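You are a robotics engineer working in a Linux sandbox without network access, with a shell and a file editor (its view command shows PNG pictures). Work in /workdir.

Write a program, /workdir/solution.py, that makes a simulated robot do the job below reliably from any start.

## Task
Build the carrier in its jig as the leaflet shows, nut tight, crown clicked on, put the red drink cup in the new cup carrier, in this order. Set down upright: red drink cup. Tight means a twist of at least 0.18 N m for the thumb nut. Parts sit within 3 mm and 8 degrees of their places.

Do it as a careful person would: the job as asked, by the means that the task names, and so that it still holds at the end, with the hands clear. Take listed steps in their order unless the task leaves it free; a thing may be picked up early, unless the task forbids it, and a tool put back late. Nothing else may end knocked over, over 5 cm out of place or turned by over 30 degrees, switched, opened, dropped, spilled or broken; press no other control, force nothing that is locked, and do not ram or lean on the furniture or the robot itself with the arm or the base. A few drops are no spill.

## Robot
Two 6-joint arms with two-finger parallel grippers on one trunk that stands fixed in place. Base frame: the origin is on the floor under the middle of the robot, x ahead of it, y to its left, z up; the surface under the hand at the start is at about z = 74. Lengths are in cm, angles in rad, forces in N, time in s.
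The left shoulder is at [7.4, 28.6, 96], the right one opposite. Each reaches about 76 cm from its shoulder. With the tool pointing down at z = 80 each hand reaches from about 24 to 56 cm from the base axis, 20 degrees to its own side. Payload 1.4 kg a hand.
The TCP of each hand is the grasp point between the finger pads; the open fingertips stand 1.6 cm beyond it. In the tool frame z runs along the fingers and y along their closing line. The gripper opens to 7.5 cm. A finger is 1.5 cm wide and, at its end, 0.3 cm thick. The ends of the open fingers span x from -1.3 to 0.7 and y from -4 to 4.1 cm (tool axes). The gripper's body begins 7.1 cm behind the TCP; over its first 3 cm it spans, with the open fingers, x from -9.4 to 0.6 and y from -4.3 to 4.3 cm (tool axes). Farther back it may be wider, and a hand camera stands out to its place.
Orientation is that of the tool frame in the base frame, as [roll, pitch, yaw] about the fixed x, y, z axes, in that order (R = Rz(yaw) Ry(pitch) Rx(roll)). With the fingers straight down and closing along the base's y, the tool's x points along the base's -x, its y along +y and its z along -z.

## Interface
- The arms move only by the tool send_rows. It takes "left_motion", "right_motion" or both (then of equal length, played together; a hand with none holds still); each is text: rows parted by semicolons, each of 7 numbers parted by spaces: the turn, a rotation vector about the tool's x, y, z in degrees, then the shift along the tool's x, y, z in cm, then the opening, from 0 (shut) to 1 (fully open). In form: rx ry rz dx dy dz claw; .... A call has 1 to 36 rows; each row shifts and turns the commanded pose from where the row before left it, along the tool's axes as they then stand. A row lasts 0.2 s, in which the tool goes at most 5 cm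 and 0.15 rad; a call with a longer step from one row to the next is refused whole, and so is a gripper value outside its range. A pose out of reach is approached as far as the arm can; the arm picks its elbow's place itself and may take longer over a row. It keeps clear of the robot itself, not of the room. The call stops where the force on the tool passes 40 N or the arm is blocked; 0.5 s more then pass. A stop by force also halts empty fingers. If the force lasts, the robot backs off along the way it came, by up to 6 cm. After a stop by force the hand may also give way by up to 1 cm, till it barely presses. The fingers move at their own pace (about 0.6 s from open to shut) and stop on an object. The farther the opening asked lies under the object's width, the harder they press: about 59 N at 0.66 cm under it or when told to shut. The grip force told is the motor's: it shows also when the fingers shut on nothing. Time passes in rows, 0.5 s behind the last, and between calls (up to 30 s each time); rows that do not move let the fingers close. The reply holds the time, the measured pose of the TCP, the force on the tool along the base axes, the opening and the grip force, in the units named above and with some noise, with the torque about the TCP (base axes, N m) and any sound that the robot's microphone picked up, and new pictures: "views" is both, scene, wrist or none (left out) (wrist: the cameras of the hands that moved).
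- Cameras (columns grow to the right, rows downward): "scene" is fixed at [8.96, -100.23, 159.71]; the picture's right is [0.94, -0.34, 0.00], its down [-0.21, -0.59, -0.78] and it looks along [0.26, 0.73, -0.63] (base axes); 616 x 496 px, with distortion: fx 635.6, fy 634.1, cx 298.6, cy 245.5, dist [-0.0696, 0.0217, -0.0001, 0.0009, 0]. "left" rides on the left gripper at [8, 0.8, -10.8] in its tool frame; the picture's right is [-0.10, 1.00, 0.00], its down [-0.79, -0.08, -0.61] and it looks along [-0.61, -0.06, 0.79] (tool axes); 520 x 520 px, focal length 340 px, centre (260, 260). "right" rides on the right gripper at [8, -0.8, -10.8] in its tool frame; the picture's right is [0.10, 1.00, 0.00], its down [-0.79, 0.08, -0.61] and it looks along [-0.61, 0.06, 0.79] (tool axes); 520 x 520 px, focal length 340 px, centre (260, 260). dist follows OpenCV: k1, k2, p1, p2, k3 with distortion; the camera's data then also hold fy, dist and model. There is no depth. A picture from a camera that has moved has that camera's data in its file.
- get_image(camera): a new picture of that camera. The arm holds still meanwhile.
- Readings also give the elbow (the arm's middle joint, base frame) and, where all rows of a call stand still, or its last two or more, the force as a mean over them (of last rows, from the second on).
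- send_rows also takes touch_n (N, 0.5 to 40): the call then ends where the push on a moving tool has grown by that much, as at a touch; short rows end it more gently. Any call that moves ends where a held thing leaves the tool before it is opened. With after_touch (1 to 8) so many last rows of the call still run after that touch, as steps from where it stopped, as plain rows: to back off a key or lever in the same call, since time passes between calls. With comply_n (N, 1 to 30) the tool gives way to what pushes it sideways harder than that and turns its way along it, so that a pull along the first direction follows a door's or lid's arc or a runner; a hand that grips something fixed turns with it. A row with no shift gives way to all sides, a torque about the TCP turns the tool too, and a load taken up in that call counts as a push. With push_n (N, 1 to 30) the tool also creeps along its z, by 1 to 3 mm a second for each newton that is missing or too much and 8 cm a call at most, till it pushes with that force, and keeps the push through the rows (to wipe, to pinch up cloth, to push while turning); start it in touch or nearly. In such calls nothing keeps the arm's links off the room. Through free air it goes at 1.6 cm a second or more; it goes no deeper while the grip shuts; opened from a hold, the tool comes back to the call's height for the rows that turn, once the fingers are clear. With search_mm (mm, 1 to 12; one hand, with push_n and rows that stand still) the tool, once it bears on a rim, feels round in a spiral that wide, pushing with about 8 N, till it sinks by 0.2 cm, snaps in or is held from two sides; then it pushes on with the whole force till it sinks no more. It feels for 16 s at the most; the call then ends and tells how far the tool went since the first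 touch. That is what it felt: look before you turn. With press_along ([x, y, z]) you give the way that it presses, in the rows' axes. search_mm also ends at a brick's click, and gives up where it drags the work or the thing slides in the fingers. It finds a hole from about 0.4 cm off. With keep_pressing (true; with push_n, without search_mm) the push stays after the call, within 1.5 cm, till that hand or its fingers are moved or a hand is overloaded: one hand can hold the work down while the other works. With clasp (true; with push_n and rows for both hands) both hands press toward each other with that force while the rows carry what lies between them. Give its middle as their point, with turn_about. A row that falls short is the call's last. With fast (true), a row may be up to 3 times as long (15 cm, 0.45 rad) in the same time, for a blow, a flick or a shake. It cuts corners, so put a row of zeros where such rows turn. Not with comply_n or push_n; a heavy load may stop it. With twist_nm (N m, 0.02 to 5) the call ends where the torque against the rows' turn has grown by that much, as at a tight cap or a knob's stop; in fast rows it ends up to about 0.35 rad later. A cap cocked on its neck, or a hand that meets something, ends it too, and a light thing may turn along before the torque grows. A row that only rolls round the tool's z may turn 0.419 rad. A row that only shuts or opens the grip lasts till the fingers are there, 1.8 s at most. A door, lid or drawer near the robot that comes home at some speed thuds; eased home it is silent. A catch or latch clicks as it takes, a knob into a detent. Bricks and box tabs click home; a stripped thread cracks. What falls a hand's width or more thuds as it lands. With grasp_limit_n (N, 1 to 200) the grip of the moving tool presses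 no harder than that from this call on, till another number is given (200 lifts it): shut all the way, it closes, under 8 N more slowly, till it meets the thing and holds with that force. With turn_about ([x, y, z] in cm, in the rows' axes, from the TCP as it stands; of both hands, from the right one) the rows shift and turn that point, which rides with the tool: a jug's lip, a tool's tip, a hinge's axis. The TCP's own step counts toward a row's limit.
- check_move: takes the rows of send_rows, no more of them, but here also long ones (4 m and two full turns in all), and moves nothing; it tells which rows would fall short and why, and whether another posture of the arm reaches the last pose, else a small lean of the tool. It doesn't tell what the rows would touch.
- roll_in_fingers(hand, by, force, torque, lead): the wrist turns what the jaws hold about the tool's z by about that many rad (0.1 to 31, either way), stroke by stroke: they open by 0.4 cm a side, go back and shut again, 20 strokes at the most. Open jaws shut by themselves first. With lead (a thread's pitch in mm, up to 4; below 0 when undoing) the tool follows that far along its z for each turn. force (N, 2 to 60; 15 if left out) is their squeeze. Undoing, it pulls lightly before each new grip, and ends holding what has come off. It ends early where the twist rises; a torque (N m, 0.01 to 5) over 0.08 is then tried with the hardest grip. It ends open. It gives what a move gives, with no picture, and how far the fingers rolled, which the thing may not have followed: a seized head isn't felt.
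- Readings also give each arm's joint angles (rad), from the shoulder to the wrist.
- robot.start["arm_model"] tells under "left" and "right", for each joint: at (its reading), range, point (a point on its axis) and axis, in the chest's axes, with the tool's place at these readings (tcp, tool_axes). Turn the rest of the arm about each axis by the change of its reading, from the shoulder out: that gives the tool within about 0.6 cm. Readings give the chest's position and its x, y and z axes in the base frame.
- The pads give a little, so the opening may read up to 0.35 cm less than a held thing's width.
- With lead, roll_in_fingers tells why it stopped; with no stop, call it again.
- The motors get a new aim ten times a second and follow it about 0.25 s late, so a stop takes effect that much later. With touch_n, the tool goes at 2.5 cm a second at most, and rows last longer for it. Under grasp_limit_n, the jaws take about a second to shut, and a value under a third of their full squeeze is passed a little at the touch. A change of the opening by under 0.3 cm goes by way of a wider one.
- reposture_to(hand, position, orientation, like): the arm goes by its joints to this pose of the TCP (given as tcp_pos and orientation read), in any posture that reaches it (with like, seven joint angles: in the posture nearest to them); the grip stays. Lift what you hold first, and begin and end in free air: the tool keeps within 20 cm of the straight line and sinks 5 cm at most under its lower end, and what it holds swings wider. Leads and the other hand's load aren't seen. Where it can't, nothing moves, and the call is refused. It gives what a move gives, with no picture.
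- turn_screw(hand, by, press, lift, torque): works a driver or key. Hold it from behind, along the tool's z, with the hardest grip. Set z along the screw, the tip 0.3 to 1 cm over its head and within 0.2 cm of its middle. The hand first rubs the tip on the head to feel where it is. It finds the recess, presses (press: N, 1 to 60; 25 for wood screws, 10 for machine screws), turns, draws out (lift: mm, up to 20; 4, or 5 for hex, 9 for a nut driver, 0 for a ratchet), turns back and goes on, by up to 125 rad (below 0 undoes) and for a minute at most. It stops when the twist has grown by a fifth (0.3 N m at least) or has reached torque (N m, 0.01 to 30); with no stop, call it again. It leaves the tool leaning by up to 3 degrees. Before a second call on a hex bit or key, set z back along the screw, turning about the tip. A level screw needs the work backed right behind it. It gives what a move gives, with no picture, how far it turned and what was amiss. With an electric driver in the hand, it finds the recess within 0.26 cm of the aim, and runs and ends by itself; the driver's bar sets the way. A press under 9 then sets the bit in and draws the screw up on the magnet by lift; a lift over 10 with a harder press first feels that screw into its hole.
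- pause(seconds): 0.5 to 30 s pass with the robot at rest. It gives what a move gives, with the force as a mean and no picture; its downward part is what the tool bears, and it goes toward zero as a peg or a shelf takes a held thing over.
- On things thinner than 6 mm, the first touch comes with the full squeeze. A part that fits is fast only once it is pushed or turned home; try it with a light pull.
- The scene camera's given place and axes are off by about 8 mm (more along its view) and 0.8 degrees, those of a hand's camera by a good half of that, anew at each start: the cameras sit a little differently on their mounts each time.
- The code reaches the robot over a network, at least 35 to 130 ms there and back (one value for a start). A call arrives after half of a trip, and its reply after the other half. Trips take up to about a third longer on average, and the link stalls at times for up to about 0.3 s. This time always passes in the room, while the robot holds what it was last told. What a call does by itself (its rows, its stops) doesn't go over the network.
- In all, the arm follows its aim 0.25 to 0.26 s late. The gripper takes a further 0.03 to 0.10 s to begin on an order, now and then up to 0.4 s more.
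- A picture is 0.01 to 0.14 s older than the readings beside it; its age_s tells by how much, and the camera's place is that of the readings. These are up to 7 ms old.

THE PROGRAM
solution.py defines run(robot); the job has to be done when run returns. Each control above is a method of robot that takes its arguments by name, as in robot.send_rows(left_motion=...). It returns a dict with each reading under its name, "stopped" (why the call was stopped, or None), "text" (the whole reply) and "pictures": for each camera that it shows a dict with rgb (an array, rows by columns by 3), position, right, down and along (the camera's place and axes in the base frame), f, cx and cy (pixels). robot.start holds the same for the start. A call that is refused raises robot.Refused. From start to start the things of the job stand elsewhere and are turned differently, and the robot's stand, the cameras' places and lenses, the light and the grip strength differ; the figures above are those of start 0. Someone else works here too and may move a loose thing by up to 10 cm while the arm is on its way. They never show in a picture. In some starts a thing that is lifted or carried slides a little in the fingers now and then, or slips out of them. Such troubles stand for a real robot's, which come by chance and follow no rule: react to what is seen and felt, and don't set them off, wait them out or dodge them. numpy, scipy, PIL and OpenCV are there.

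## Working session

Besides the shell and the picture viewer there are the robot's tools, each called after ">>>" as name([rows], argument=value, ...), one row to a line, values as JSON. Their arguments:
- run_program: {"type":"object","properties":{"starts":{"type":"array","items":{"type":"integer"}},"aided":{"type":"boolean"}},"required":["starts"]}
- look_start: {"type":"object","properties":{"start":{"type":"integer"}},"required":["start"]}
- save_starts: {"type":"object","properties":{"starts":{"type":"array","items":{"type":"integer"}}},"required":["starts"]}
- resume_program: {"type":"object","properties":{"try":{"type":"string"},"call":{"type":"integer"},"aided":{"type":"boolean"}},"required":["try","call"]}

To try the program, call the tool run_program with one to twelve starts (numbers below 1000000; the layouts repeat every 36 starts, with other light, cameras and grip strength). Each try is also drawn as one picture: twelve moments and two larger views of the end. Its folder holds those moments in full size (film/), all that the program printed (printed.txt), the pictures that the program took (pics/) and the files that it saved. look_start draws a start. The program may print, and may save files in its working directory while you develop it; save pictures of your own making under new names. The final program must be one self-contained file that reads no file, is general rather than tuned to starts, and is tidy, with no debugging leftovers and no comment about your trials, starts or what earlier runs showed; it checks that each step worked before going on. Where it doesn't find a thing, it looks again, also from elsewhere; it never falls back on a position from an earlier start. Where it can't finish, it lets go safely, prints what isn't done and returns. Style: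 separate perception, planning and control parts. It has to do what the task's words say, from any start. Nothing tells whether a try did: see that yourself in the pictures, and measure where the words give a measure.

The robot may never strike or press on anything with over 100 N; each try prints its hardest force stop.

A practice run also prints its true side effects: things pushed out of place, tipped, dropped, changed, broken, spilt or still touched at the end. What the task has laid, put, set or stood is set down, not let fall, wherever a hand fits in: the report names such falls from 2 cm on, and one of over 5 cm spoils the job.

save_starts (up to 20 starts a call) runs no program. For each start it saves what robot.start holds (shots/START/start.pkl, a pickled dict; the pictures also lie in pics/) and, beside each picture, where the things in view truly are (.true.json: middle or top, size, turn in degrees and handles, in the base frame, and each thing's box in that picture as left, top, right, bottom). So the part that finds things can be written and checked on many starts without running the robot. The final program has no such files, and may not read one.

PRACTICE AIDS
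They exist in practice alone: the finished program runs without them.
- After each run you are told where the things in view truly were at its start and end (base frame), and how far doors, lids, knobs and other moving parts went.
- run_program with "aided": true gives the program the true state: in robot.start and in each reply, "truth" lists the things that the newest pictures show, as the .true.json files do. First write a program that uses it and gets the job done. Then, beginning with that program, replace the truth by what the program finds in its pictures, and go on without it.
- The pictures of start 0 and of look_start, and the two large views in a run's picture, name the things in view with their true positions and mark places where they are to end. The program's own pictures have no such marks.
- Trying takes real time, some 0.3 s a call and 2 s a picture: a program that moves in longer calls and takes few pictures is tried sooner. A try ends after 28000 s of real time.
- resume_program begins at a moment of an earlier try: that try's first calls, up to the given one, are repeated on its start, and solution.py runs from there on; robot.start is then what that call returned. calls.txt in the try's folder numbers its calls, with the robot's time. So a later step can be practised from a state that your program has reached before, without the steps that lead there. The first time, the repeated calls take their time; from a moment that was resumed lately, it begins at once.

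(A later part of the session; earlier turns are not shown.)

View /workdir/dev/m1.png

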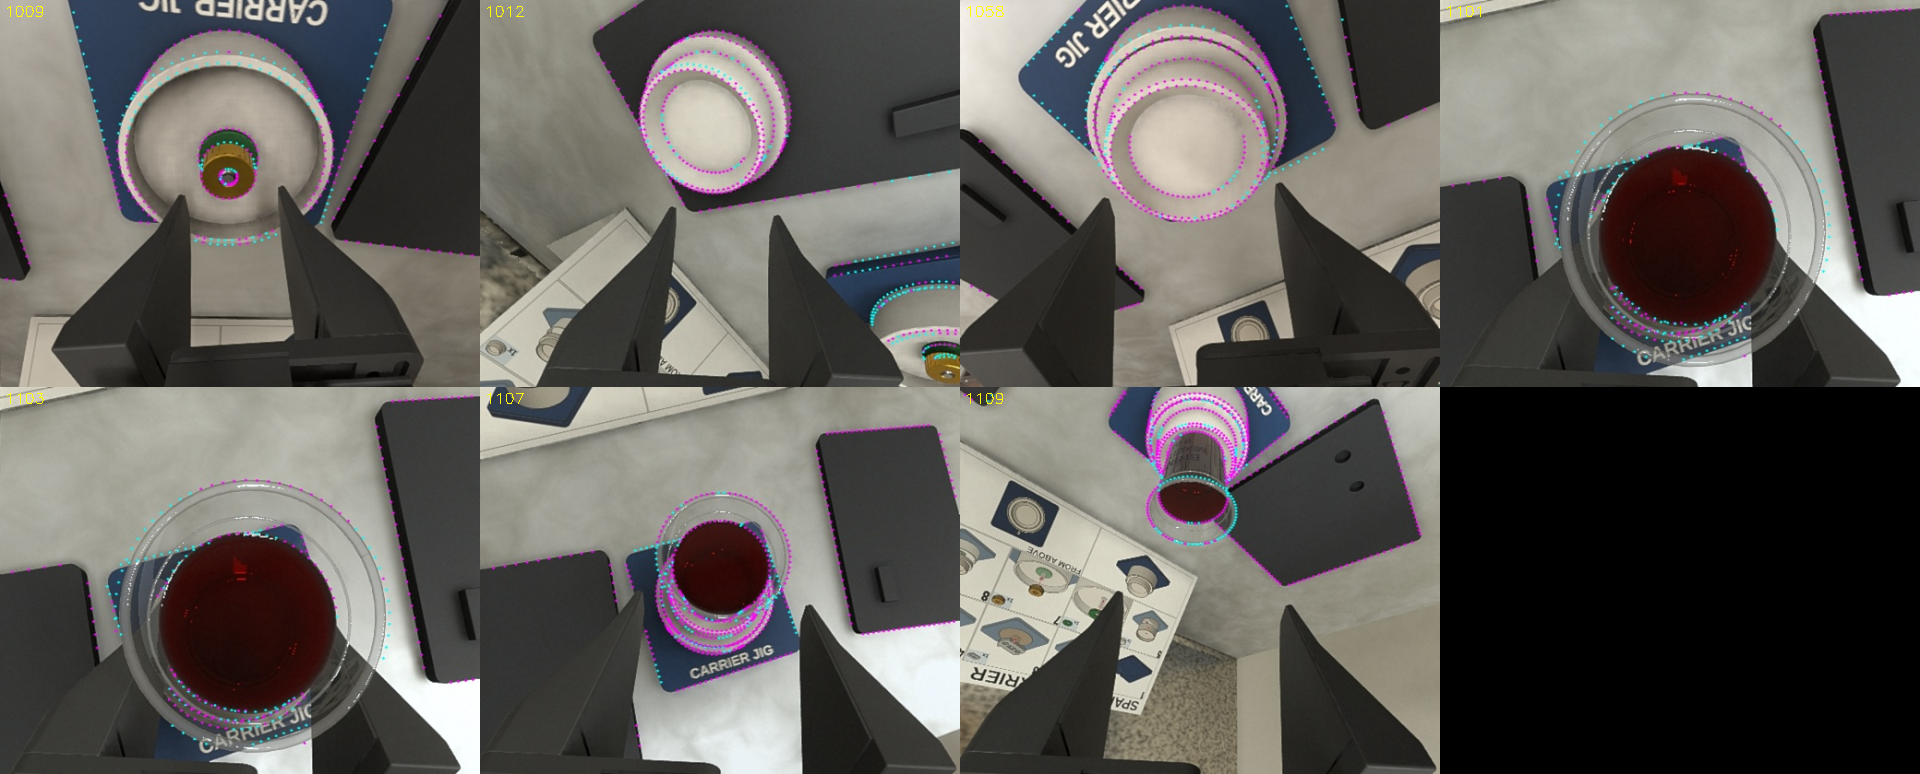

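```bash
cd /workdir; wc -l src/*; cat src/70_job.py
```

```text
   189 src/10_geometry.py
   243 src/20_parts.py
   250 src/30_vision.py
   185 src/40_estimate.py
   337 src/45_sight.py
   331 src/50_plan.py
   178 src/60_arm.py
   484 src/70_job.py
  2197 total


# ======================================================================================
# The job
# ======================================================================================

# The twist (N m) by which the nut is made tight, over what its free run takes.
TWIST = 0.35

# Points of the table to look at, for the left arm: x, y, the tool's heading and pitch, and the opening.
SURVEY = ((44, 8, -20, 14, 7.5), (28, 6, -25, 4, 4.5), (27, 32, 0, 4, 7.5), (44, 33, 5, 14, 6.0),
          (60, 36, 8, 25, 7.5), (59, 12, -15, 25, 7.5), (36, 44, 20, 8, 7.5), (53, 46, 20, 22, 7.5))


class Job:
    def __init__(self, robot):
        self.estimate = Estimate(robot.start)
        self.sight, self.planner = Sight(self.estimate), Planner(self.estimate)
        self.arms = {hand: Arm(robot, self.estimate, self.planner, hand) for hand in HANDS}
        self.parked = {hand: False for hand in HANDS}
        self.done, self.mishaps, self.upsets, self.surveys = [], 0, 0, 0

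    # ---- looking

    def use(self, hand):
        """The arm, with any other one out of its way."""
        for other, side in zip(HANDS, (1, -1)):
            if other != hand and not self.parked[other]:
                self.arms[other].travel(pose((24, 44 * side, 100), pointing(0.6 * side, 0.1)), speed=4.0)
                self.parked[other] = True
        if hand:
            self.parked[hand] = False
            return self.arms[hand]

    def loose(self, thing):
        """Whether a thing lies about, so that it may be moved unseen."""
        fixed = thing.built or thing.holder or (thing.name == "jig" and self.estimate["sole"].built)
        return thing.pose is not None and not fixed

    def look(self, arm, empty=False, review=None):
        """Take a picture, follow what is known and look for the rest. Tells which things were at their places."""
        picture = arm.picture()
        seen = self.sight.read(picture, empty)
        if review and review.shape.waist:
            self.sight.review(picture, review)
        for thing, there in seen.items():
            if there is False and self.loose(thing) and thing.misses >= thing.sightings:
                log("lost", thing.name)  #D
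                self.estimate.forget(thing)
        for thing in self.estimate.things.values():
            if thing.pose is None or (self.loose(thing) and thing.misses > 1):
                seen[thing] = self.sight.find(picture, thing) or seen.get(thing, False)
        debug_look(self, picture, seen)  #D
        return seen

    def survey(self, things):
        """Look over the table until these things are known, each time from a little elsewhere."""
        for hand, side in zip(HANDS, (1, -1)):
            for count, (x, y, yaw, pitch, opening) in enumerate(SURVEY):
                missing = [thing for thing in things if thing.pose is None]
                mine = [thing for thing in missing if len(things) == 1 or
                        (thing.name in ("cup", "crown", "nut", "washer", "crown board")) == (hand == "right")]
                if not mine and (count >= 4 or len(things) == 1):
                    break
                turn, distance = (0, 18, -18)[self.surveys % 3], (39, 31)[self.surveys % 2]
                arm, axes = self.use(hand), pointing((side * yaw + turn) * DEG, pitch * DEG)
                eye = np.array([x, side * y, TABLE + 1]) - distance * axes @ [-np.sin(13 * DEG), 0, np.cos(13 * DEG)]
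                arm.opening = opening
                with contextlib.suppress(Trouble):
                    arm.travel(pose(eye - axes @ camera_mount(hand)[:3, 3], axes), speed=4.0)
                self.look(arm, empty=True)
        self.surveys += 1

    def inspect(self, point, distance, headings=(0, -20, 20, -45, 45)):
        """Look at a point with the hand on its side, or else the other."""
        hands = sorted(HANDS, key=lambda hand: np.linalg.norm(point - self.arms[hand].kinematics.base) + 8 * self.parked[hand])
        for hand in hands:
            view = self.planner.view(hand, point, distance, headings=headings)
            if view is not None:
                arm = self.use(hand)
                arm.opening = FULL_OPENING
                arm.travel(view, speed=4.0)
                return self.look(arm, empty=True)
        return {}

    def locate(self, thing):
        """Make sure that a thing is known: look around where it was, then all over the table."""
        if self.loose(thing) and thing.misses > 1:
            self.estimate.forget(thing)
        if thing.last is not None:
            for distance, shift, headings in ((30, (0, 0), (0, -20, 20)), (28, (-9, 0), (0, -20, 20)),
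                                              (28, (2, 8), (-45, -20)), (28, (2, -8), (45, 20)),
                                              (28, (8, 0), (0, -20, 20)), (23, (0, 0), (-45, 45))):
                if thing.pose is None:
                    self.inspect(np.r_[thing.last[:2, 3] + shift, TABLE + 2], distance, headings)
        if thing.pose is None:
            self.survey([thing])
        if thing.pose is None:
            raise Trouble(f"the {thing.name} is nowhere to be seen")

    def verify(self, thing):
        """Have a close look at a thing, from other sides too if need be; forget it if it does not show."""
        for headings in ((0, -20, 20), (-45, -20), (45, 20)):
            if thing.pose is None or self.inspect(thing.pose[:3, 3], 21 + thing.shape.height, headings).get(thing):
                return
        if thing.pose is not None:
            self.estimate.forget(thing)

    def watch(self, arm, thing):
        """Look at a held thing, which may have slid in the fingers."""
        for slack in (0.1, 1.0, 2.5, 5.0):
            if arm.width < 0.2:
                break
            self.estimate.loosen(thing, slack * np.r_[np.array([3, 4, 3]) * DEG * thing.shape.swivel, 0.15, 0.04, 0.25])
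            if self.look(arm).get(thing) is not False:
                return
        raise Trouble(f"the {thing.name} has slipped")

    # ---- where parts belong

    def seat(self, thing):
        seat = SEATS[thing.name]
        if self.estimate[seat.base].pose is None:
            raise Trouble(f"the {seat.base} is not where it was")
        return self.estimate[seat.base].pose @ pose(seat.offset)

    def offset(self, thing):
        """From the thing's seat to the thing."""
        return self.estimate.place(thing)[:3, 3] - self.seat(thing)[:3, 3]

    def seated(self, thing):
        if thing.pose is None:
            return False
        seat, shape, miss = SEATS[thing.name], thing.shape, inverse(self.seat(thing)) @ thing.pose
        turn = abs(wrap(heading(miss), shape.period)) if shape.period else 0
        log("  seated?", thing.name, miss[:3, 3] * 10, lean(miss) / DEG, turn / DEG)  #D
        return (np.hypot(*miss[:2, 3]) < seat.play + 0.2 and turn < 7 * DEG and lean(miss) < 12 * DEG
                and -0.5 < miss[2, 3] + shape.radius * lean(miss) < seat.home)

    def tie(self, thing):
        """Take in that a thing sits on its seat."""
        seat, parts = SEATS[thing.name], [0, 1, 3, 4, 5]
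        spread = np.array([0.3 * DEG, 0.3 * DEG, 0, 0.6 * seat.play, 0.6 * seat.play, 0.02])
        change = np.r_[np.cross(thing.pose[:3, 2], self.seat(thing)[:3, 2]), -self.offset(thing)]
        self.estimate.impose(self.estimate.relative_rows(thing, self.estimate[seat.base])[parts], change[parts], spread[parts])

    # ---- picking up and setting down

    def pick(self, thing, move):
        arm, grip, estimate = self.use(move.hand), move.grip, self.estimate
        planned = thing.pose

        def goal(rise):
            tool = spun(thing.pose, move.lift_spin) @ grip.tool
            return shifted(tool, rise * Z + min(rise, over) * slant(tool))

        def confirm(empty=False, review=None):
            there = self.look(arm, empty, review).get(thing)
            if there is False and thing.pose is not None:
                there = self.look(arm).get(thing)
            if there is False and thing.pose is not None:
                estimate.forget(thing)
            if thing.pose is None or gap(thing.pose, planned) > 1.5 or thing.pose[:3, 2] @ planned[:3, 2] < 0.95 or \
                    abs(thing.pose[2, 3] - planned[2, 3]) > 1.0 or thing.sightings < 2:
                raise Trouble(f"the {thing.name} is not as it was")
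            return there

        over = apply(thing.pose, thing.shape.points)[:, 2].max() - apply(spun(thing.pose, move.lift_spin) @ grip.tool, TIP)[2]
        arm.opening = max(grip.approach, 4.5)
        arm.travel(self.planner.raised(arm.hand, goal(over), 6))
        confirm(empty=True, review=thing)
        arm.opening = grip.approach
        arm.slide(goal(over + 3), speed=1.5)
        shown = confirm(review=thing)
        arm.slide(goal(over + 1.1))
        if not (confirm() or shown):
            estimate.forget(thing)
            raise Trouble(f"the {thing.name} does not show under the hand")
        arm.creep(goal(over + 0.2), TIP, 0.2)
        arm.slide(goal(-0.1), speed=0.5, learn=False)
        if arm.miss(goal(0), TIP)[2] > 1.2:
            estimate.forget(thing)
            raise Trouble(f"the fingers do not get down to the {thing.name}")
        for _ in range(2):
            if arm.miss(goal(0), TIP)[2] > 0.12:
                arm.push(-2 * Z)
        confirm()
        log("before grip", arm.miss(goal(0), TIP) * 10, arm.force)  #D
        estimate.hand_over(thing, arm.hand)
        arm.grasp(thing)
        for each in self.arms.values():
            each.snaps = 0
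        log("gripped", arm.width, arm.force)  #D
        if abs(arm.width - grip.width) > min(0.4, 0.55 * grip.width):
            estimate.forget(thing)
            raise Trouble(f"the fingers missed the {thing.name}")
        estimate.loosen(thing, np.r_[np.array([2, 1, 2]) * DEG * thing.shape.swivel, 0.06, 0.25, 0.04])
        touch = apply(spun(np.eye(4), move.lift_spin) @ grip.tool, TIP)
        rows = np.zeros((1, len(estimate.covariance)))
        rows[0, thing.slots] = np.r_[np.cross(thing.pose[:3, :3] @ touch, Y), Y]
        estimate.impose(rows, -apply(thing.pose, touch)[1:2], [0.04 if grip.width > 1 else 0.1], wary=False)
        self.look(arm)
        arm.slide(shifted(arm.tool, 2.5 * Z), speed=0.8)
        self.watch(arm, thing)

    def holding(self, thing, move, place, rise):
        """The tool's pose at which the held thing is level and by rise over a place."""
        turn = heading(spun(place, move.set_spin) @ move.grip.tool @ thing.pose)
        if thing.shape.period:
            turn -= wrap(turn - heading(place), thing.shape.period)
        return pose(place[:3, 3] + rise * Z, rot(turn * Z)) @ inverse(thing.pose)

    def insert(self, thing, move):
        """Bring a held part over its seat, lower it until it goes in, and let go."""
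        arm, seat, estimate = self.arms[move.hand], SEATS[thing.name], self.estimate

        def goal(rise, aside=0.0):
            return shifted(self.holding(thing, move, self.seat(thing), rise), aside)

        def press(rise, aside=0.0):
            arm.slide(goal(rise, aside), speed=0.4, learn=False)
            estimate.jostle(0.08, 0.4 * DEG)
            self.watch(arm, thing)
            log("pressed", self.offset(thing) * 10, arm.force)  #D
            return self.offset(thing)[2]

        arm.travel(self.planner.raised(arm.hand, goal(seat.clear + 1.0), 2.5), speed=1.5 if thing.name == "cup" else 2.5)
        self.watch(arm, thing)
        arm.slide(goal(seat.clear + 1.0))
        self.watch(arm, thing)
        debug_mark(self, "over " + thing.name, move)  #D
        for attempt in range(14):
            inward = unit((arm.kinematics.base - self.seat(thing)[:3, 3]) * [1, 1, 0])
            aside = (0.3 * seat.play + 0.04) * np.sqrt(attempt % 7) * rot(2.4 * (attempt - 1) * Z) @ inward
            if attempt or seat.clear > seat.entry:
                arm.slide(goal(seat.entry + 1.1, aside), speed=0.7)
                self.watch(arm, thing)
            fingers = apply(goal(max(seat.rest, 0) + 0.4), gripper_points(arm.hand, arm.width))
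            if self.planner.clearance(fingers) < -0.3:
                raise Trouble(f"the {thing.name} sits badly in the fingers")
            arm.creep(goal(seat.entry + 0.25, aside), thing.pose[:3, 3], 0.5 * seat.play + 0.06)
            log("hover", self.offset(thing) * 10, arm.force)  #D
            if press(max(seat.entry - 0.9, seat.rest), aside) < seat.caught:
                break
        else:
            raise Trouble(f"the {thing.name} does not go in")
        if seat.entry - 0.9 > seat.rest:
            press(seat.rest)
        thing.built = True
        estimate.jostle(0.06, 0.3 * DEG)
        if not self.release(arm, thing, move.grip.release):
            self.verify(thing)

    def release(self, arm, thing, opening, falls=False):
        """Let go and rise over the thing. True if it is then seen at its place."""
        self.estimate.hand_over(thing, None)
        self.estimate.loosen(thing, [1.5 * DEG] * 3 + [0.08, 0.08, 0.4])
        arm.grip(opening)
        over = apply(thing.pose, thing.shape.points)[:, 2].max() - apply(arm.tool, TIP)[2]
        arm.slide(shifted(arm.tool, (over + 1.5) * Z + over * slant(arm.tool)), speed=0.8)
        arm.opening = FULL_OPENING
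        arm.slide(self.planner.raised(arm.hand, arm.tool, 6 if falls else 2), speed=0.8)
        if falls:
            self.estimate.forget(thing)
        return self.look(arm).get(thing)

    def set_down(self, thing, tool, falls=False, doubt=0.0):
        """Put a held thing on the table, with the tool at this pose.

        falls: it will settle otherwise than it is held. doubt: how much lower it may hang than is known."""
        arm = self.arms[thing.holder]
        arm.travel(shifted(tool, (2.0 + doubt) * Z), speed=1.5 if thing.name == "cup" else 2.5)
        with contextlib.suppress(Trouble):
            self.watch(arm, thing)
        foot = apply(tool @ thing.pose, thing.shape.points)[:, 2].min()
        if not arm.touch_down(shifted(tool, (TABLE + doubt - foot) * Z)):
            raise Trouble(f"nothing bears the {thing.name}")
        self.release(arm, thing, arm.width + 1.4, falls)

    def recover(self):
        """After a mishap: set down what a hand still holds, and lift the hands clear."""
        self.upsets += 1
        for arm in self.arms.values():
            thing = self.estimate.load(arm.hand)
            if thing:
                arm.grasp(thing)
            if thing and arm.width > 0.2:
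                arm.slide(self.planner.raised(arm.hand, arm.tool, 3), speed=0.8)
                with contextlib.suppress(Trouble):
                    self.watch(arm, thing)
                tool = self.planner.aside(thing)
                if tool is not None and self.upsets < 4:
                    self.set_down(thing, tool, falls=True, doubt=0.3 * thing.shape.height)
                    continue
                if not arm.touch_down(arm.tool):
                    raise Trouble(f"nothing bears the {thing.name}")
            if thing:
                self.estimate.forget(thing)
            if not self.parked[arm.hand]:
                arm.grip(min(arm.width + 1.2, FULL_OPENING))
                arm.slide(self.planner.raised(arm.hand, shifted(arm.tool, 5 * slant(arm.tool)), 6))
        self.upsets = 0

    # ---- the steps

    def mount(self, thing):
        """One go at bringing a part to its seat or nearer to that. True once it is seen to sit there."""
        self.locate(self.estimate["jig"])
        self.locate(thing)
        if not thing.built and self.seated(thing):
            self.verify(thing)
        if thing.pose is not None and not self.seated(thing):
            thing.built = False
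            self.carry(thing)
        thing.built = self.seated(thing)
        if thing.built and thing.name not in ("nut", "crown"):
            self.tie(thing)
        return thing.built

    def carry(self, thing):
        """Take a part to its seat; one that has toppled or is badly placed for that, first to another place on the table."""
        if thing.shape.waist and lean(thing.pose) > 25 * DEG:
            move, tool = self.planner.tumble(thing)
            if move is None:
                self.estimate.forget(thing)
                raise Trouble(f"no grip stands the {thing.name} up")
            log("flip", move.hand, lean(thing.pose) / DEG, lean(tool @ inverse(move.grip.tool)) / DEG, tool[:3, 3])  #D
            self.pick(thing, move)
            return self.set_down(thing, tool, falls=True)
        goal = shifted(self.seat(thing), max(SEATS[thing.name].rest, 0) * Z)
        moves = self.planner.moves(thing, thing.pose, goal)
        direct = moves[min(self.mishaps // 2, len(moves) - 1)] if moves else None
        if direct is None or direct.cost > 6:
            cost, move, place = self.planner.relay(thing, goal)
            if move and (direct is None or cost < direct.cost):
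                log("relay", move.hand, place[:3, 3], cost, direct and direct.cost)  #D
                self.pick(thing, move)
                return self.set_down(thing, self.holding(thing, move, place, 0))
        if direct is None:
            self.estimate.forget(thing)
            raise Trouble(f"no grip brings the {thing.name} to its place")
        log("move", thing.name, direct.hand, direct.cost, np.arccos(-direct.grip.tool[2, 2]) / DEG)  #D
        self.pick(thing, direct)
        self.insert(thing, direct)

    def busy(self):
        return next((hand for hand in HANDS if not self.parked[hand]), None)

    def tighten(self, nut):
        """Run the nut down stroke by stroke; turn slowly near its seat, until the twist has grown by TWIST."""
        debug_mark(self, "tighten")  #D
        move = self.planner.stroke(self.seat(nut), 0.4, self.busy())
        arm, estimate, idle, heights = self.use(move.hand), self.estimate, [], []
        log("stroke", move.hand, move.cost, np.arccos(-move.grip.tool[2, 2]) / DEG, (move.lift_spin - move.set_spin) / DEG)  #D

        def goal(spin, rise=0.0):
            return pose(nut.pose[:3, 3] + rise * Z, rot(spin * Z)) @ move.grip.tool

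        def turn(first, last):
            stalled = len(heights) > 4 and heights[-5] - heights[-1] < 0.05 and heights[-1] > 0.3
            spins = np.linspace(first, last, int(abs(first - last) / (7 * DEG)) + 2)[1:]
            tools = np.array([goal(spin, -0.5 if stalled else -0.1) for spin in spins])
            arm.follow(estimate.readings(arm.hand, tools), hold=1, learn=False)
            return arm.torque[2] - (np.median(idle) if len(idle) > 2 else 0.08)

        arm.opening = move.grip.approach
        arm.travel(goal(move.lift_spin, 2.5))
        self.look(arm)
        twist = 0.0
        while twist < TWIST:
            if len(heights) > 60:
                raise Trouble("the nut does not get tight")
            arm.slide(goal(move.lift_spin), speed=3.5)
            estimate.loosen(nut, [0.3 * DEG] * 3 + [0.03, 0.03, 0.05])
            estimate.jostle(0.1, 0.3 * DEG)
            self.look(arm)
            if nut.misses > 3:
                estimate.forget(nut)
                raise Trouble("the nut is not on the stud")
            for _ in range(2):
                if np.linalg.norm(arm.miss(goal(move.lift_spin), TIP)) > 0.18:
                    arm.step(goal(move.lift_spin))
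            heights.append(self.offset(nut)[2])
            near = heights[-1] < 0.2 or (heights[-1] < 0.35 and twist > 0.12)
            arm.grip(0, 200 if near else 20)
            log("stroke", self.offset(nut) * 10, arm.width, arm.force)  #D
            if abs(arm.width - move.grip.width) > 0.5:
                raise Trouble("the fingers missed the nut")
            if near:
                spin, twist, loaded = move.lift_spin, 0.0, 0.0
                while spin > move.set_spin and loaded < 20 * DEG and twist < TWIST:
                    step = 8 * DEG if twist < 0.07 else max((TWIST - twist) / 8, 1.5 * DEG)
                    twist, spin, loaded = turn(spin, spin - step), spin - step, loaded + step * (twist >= 0.07)
                    log("  twist", spin / DEG, twist, (arm.aim - arm.joints)[5] / DEG, arm.width)  #D
            else:
                twist = min(turn(move.lift_spin, move.set_spin), 0.9 * TWIST)
                idle.append(arm.torque[2])
                log("  twist", twist)  #D
                if twist > 0.15 and heights[-1] > 0.35:
                    turn(move.set_spin, move.lift_spin)
            arm.grip(move.grip.release)
        arm.slide(shifted(arm.tool, 3.5 * Z))
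        there = self.look(arm).get(nut)
        log("tight", self.offset(nut) * 10)  #D
        return there is not False and self.offset(nut)[2] < 0.3

    def click(self, crown):
        """Press the crown home with the shut fingertips on the floor of its pocket. True if it has snapped in."""
        debug_mark(self, "click")  #D
        move = self.planner.stroke(self.seat(crown), 2.6, self.busy())
        arm, spin = self.use(move.hand), (move.lift_spin + move.set_spin) / 2

        def goal(rise):
            return pose(crown.pose[:3, 3] + rise * Z, rot(spin * Z)) @ move.grip.tool

        def snapped():
            return any(each.snaps for each in self.arms.values())

        arm.opening = 0
        arm.travel(goal(2.5))
        self.look(arm)
        arm.slide(goal(-0.3), speed=0.6, learn=False)
        aim = arm.aim
        for count in range(6):
            arm.push(-5 * Z)
            log("push", arm.force, (arm.tool - goal(0))[:3, 3] * 10)  #D
            if count and snapped():
                break
        arm.send([arm.aim + share * (aim - arm.aim) for share in (0.25, 0.5, 0.75, 1)])
        arm.slide(goal(2.5))
        arm.opening = FULL_OPENING
        self.estimate.loosen(crown, [2 * DEG, 2 * DEG, 0, 0.1, 0.1, 0.3])
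        self.estimate.jostle(0.08, 0.4 * DEG)
        self.look(arm)
        log("clicked", self.offset(crown) * 10, lean(crown.pose) / DEG)  #D
        home = self.seated(crown) and (snapped() or self.offset(crown)[2] < 0.08)
        if home:
            self.tie(crown)
        return home

    def stand_back(self, cup):
        """Draw the hands away. True if the cup is still seen in the carrier."""
        if not self.inspect(apply(cup.pose, 4 * Z), 34).get(cup):
            self.verify(cup)
        return self.seated(cup)

    def fit(self, thing):
        """Mount a part and make it fast, with fresh tries after mishaps."""
        finish = {"nut": self.tighten, "crown": self.click, "cup": self.stand_back}.get(thing.name)
        why, upset, self.mishaps = f"the {thing.name} does not stay in its place", False, 0
        for _ in range(16):
            try:
                if upset:
                    self.recover()
                upset = False
                if self.mount(thing) and (finish is None or finish(thing)):
                    return
            except (Trouble, np.linalg.LinAlgError) as trouble:
                log("TROUBLE", trouble)  #D
                why, upset, self.mishaps = str(trouble), True, self.mishaps + 1
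        raise Trouble(why)

    def build(self):
        for name in list(SEATS)[len(self.done):]:
            debug_mark(self, name)  #D
            self.fit(self.estimate[name])
            self.done.append(name)

    def withdraw(self):
        """Give up: leave the hands empty and clear of the work."""
        for _ in range(6):
            with contextlib.suppress(Trouble):
                self.recover()
                return self.use(None)


def run(robot):
    job = Job(robot)
    try:
        job.survey(list(job.estimate.things.values()))
        job.build()
    except Trouble as trouble:
        job.withdraw()
        print(f"Not done: {', '.join(name for name in SEATS if name not in job.done)} ({trouble}).")
```

```bash
cd /workdir; cat src/60_arm.py
```

```text
# ======================================================================================
# Control: one soft arm
# ======================================================================================

class Trouble(Exception):
    """A step did not work as planned."""


class Arm:
    """Drives an arm by its joints. Friction makes each joint stop short of its aim, so the aim leads by that lag."""

    LAG = np.array([0.35, 1.35, 0.9, 1.35, 0.95, 0.8]) * DEG
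    STIFFNESS = np.array([80, 80, 80, 10, 10, 10.0])

    def __init__(self, robot, estimate, planner, hand):
        self.robot, self.estimate, self.planner, self.hand = robot, estimate, planner, hand
        self.kinematics = estimate.kinematics[hand]
        self.aim, self.sure = self.kinematics.zero, False
        self.lag = {1: self.LAG.copy(), -1: self.LAG.copy()}
        self.opening, self.snaps = FULL_OPENING, 0
        self.note(robot.start)

    @property
    def joints(self):
        return self.estimate.joints[self.hand]

    @property
    def tool(self):
        return self.estimate.tool(self.hand)

    def note(self, reply):
        self.reply = reply
        self.snaps += any(sound in str(reply.get("heard")) for sound in ("snap", "click"))
        self.width, self.force = reply[f"{self.hand}_width"], np.array(reply[f"{self.hand}_force"])
        self.torque = np.array(reply[f"{self.hand}_torque"])
        self.estimate.moved(self.hand, np.array(reply[f"{self.hand}_joint angles"])[Kinematics.JOINTS])

    def call(self, control, **arguments):
        """Use one of the robot's controls. Where that is cut short, the robot's aim is no longer known."""
        try:
            self.note(getattr(self.robot, control)(**arguments))
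            why = self.reply["stopped"] or self.shortfall()
        except self.robot.Refused as refusal:
            why = str(refusal)
        if why:
            self.aim, self.sure = self.joints, False
            self.planner.margin += 0.4 * ("robot's body" in why)
            raise Trouble(why)

    def shortfall(self):
        """What the robot tells of rows that it could not reach, unless they were only off by a slight turn."""
        told = " ".join(str(text) for key, text in self.reply.items() if "out of reach" in key)
        misses = np.array(re.findall(r"short by ([\d.]+) cm and ([\d.]+) rad", told), float)
        self.sure = self.sure and not told
        return None if len(misses) and (misses < (0.15, 0.08)).all() else told

    def send(self, aims, openings=None, **options):
        """Play joint aims, one a row."""
        openings = [self.opening] * len(aims) if openings is None else openings
        rows, last = [], self.kinematics.forward(self.aim)
        for aim, opening in zip(aims, openings):
            aim = np.clip(aim, self.kinematics.low + [0, 0, 0.27, 0, 0, 0] + 0.004, self.kinematics.high - 0.004)
            twist = twist_between(last, self.kinematics.forward(aim))
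            count = int(max(np.linalg.norm(twist[:3]) / 0.125, np.linalg.norm(twist[3:]) / 4.1)) + 1
            for share in np.arange(1, count + 1) / count:
                tool = self.kinematics.forward(self.aim + share * (aim - self.aim))
                step, last = inverse(last) @ tool, tool
                numbers = [*rotvec(step) / DEG, *step[:3, 3], np.clip(opening / FULL_OPENING, 0, 1)]
                rows.append(" ".join(f"{number:.5f}" for number in numbers))
            self.aim, self.opening = aim, opening
        for first in range(0, len(rows), 36):
            self.call("send_rows", **{f"{self.hand}_motion": ";".join(rows[first:first + 36])}, **options)

    def anchor(self):
        """Make the robot's aim known again, by sending it to where the arm is. Only in free air."""
        self.aim = np.clip(self.joints, self.kinematics.low + 0.02, self.kinematics.high - 0.02)
        tool = self.kinematics.forward(self.aim)
        self.call("reposture_to", hand=self.hand, position=tool[:3, 3].tolist(), like=np.insert(self.aim, 2, 0).tolist(),
                  orientation=Rotation.from_matrix(tool[:3, :3]).as_euler("xyz").tolist())
        self.sure = True

    def lead(self, path, least=0.1 * DEG):
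        """The aims that draw the joints along a path, and the way that each joint last goes."""
        at, aim, way, aims = self.joints.copy(), self.aim.copy(), np.zeros(6), []
        for joints in path:
            for sign in (1, -1):
                going = sign * (joints - at) > least
                aim[going], at[going], way[going] = (joints + sign * self.lag[sign])[going], joints[going], sign
            aims.append(aim.copy())
        return aims, way

    def follow(self, path, hold=0, learn=True):
        """Go along joint readings, one a row."""
        if not np.isfinite(path).all():
            raise Trouble("a pose is out of reach")
        before = self.joints
        aims, way = self.lead(path)
        self.send(aims + aims[-1:] * hold)
        if learn:
            for sign in (1, -1):
                seen = np.clip(sign * (self.aim - self.joints), -0.3 * DEG, 2.2 * self.LAG + 0.3 * DEG)
                moved = (way == sign) & (abs(self.joints - before) > 0.2 * DEG)
                self.lag[sign][moved] += 0.6 * (seen - self.lag[sign])[moved]
                stuck = (way == sign) & ~moved
                self.lag[sign][stuck] = np.minimum(self.lag[sign] + 0.08 * DEG, 2.2 * self.LAG + 0.3 * DEG)[stuck]

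    def paced(self, path, speed):
        """The path thinned out to rows of about speed cm, with a gentle start and end."""
        path = np.vstack([self.joints, path])
        tools = [self.kinematics.forward(joints) for joints in path]
        twists = np.array([twist_between(a, b) for a, b in zip(tools, tools[1:])])
        lengths = np.maximum(np.linalg.norm(twists[:, 3:], axis=1), 28 * np.linalg.norm(twists[:, :3], axis=1)) + 1e-6
        ways = unit(twists[:, 3:])
        corners = np.r_[0, (ways[1:] * ways[:-1]).sum(1) < 0.7] * (lengths > 0.1)
        along = np.r_[0, np.cumsum(lengths + 0.8 * speed * corners)]
        phase = np.linspace(0, 1, int(1.25 * along[-1] / speed) + 3)[1:]
        marks = along[-1] * (phase - 0.25 * np.sin(2 * np.pi * phase) / (2 * np.pi))
        return np.array([np.interp(marks, along, column) for column in path.T]).T

    def travel(self, goal, speed=3.0):
        """Go to a tool pose over whatever lies between."""
        if not self.sure:
            self.anchor()
        path = self.planner.route(self.hand, goal, max(self.width, self.opening))
        if path is None:
            raise Trouble("there is no free way")
        self.follow(self.paced(path, speed), hold=1)

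    def slide(self, goal, speed=1.0, learn=True):
        """Go straight to a tool pose."""
        path = self.planner.line(self.hand, self.tool, goal, 0.5)
        if not np.isfinite(path).all():
            raise Trouble("a pose is out of reach")
        self.follow(self.paced(path, speed), hold=2, learn=learn)

    def step(self, goal, learn=True):
        self.follow(self.estimate.readings(self.hand, goal)[None], hold=2, learn=learn)

    def miss(self, goal, point):
        """From where the goal has a point of the tool to where that point is."""
        return apply(self.tool, point) - apply(goal, point)

    def creep(self, goal, point, tolerance, tries=3):
        """Come down on a pose in short steps, so that no joint turns back, until a point of the tool is on its mark."""
        for attempt in range(tries):
            for rise in (0.9, 0.6, 0.35, 0.15, 0.0)[attempt == 0:]:
                self.step(shifted(goal, rise * Z))
            log("   creep", self.miss(goal, point) * 10)  #D
            if np.linalg.norm(self.miss(goal, point)[:2]) < tolerance:
                return

    def touch_down(self, goal):
        """Go down through a pose until something bears the tool or its load. False if nothing does, down to the table."""
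        self.slide(shifted(goal, 0.3 * Z), speed=0.6)
        for depth in np.arange(0.1, apply(goal, TIP)[2] - TABLE + 1.8, 0.25):
            self.step(shifted(goal, -depth * Z), learn=False)
            if self.miss(goal, TIP)[2] + depth > 0.6:
                return True
        return False

    def grip(self, opening, force=200):
        self.send([self.aim], [opening], grasp_limit_n=force)

    def grasp(self, thing):
        """Shut the fingers on a thing; lightly on the cup, whose thin wall would dent."""
        self.grip(0, 12 if thing.name == "cup" else 200)

    def push(self, force):
        """Lean on the fingertips with this much more force, by aiming the springy joints beyond them."""
        tip = apply(self.kinematics.forward(self.joints), TIP)
        more = self.kinematics.jacobian(self.joints, tip)[3:].T @ force / 100 / self.STIFFNESS
        self.send([self.aim + share * more for share in (0.25, 0.5, 0.75, 1, 1, 1)])

    def picture(self):
        self.send([self.aim], views="wrist")
        return Picture(self.reply["pictures"][self.hand], self.hand, self.width)
```

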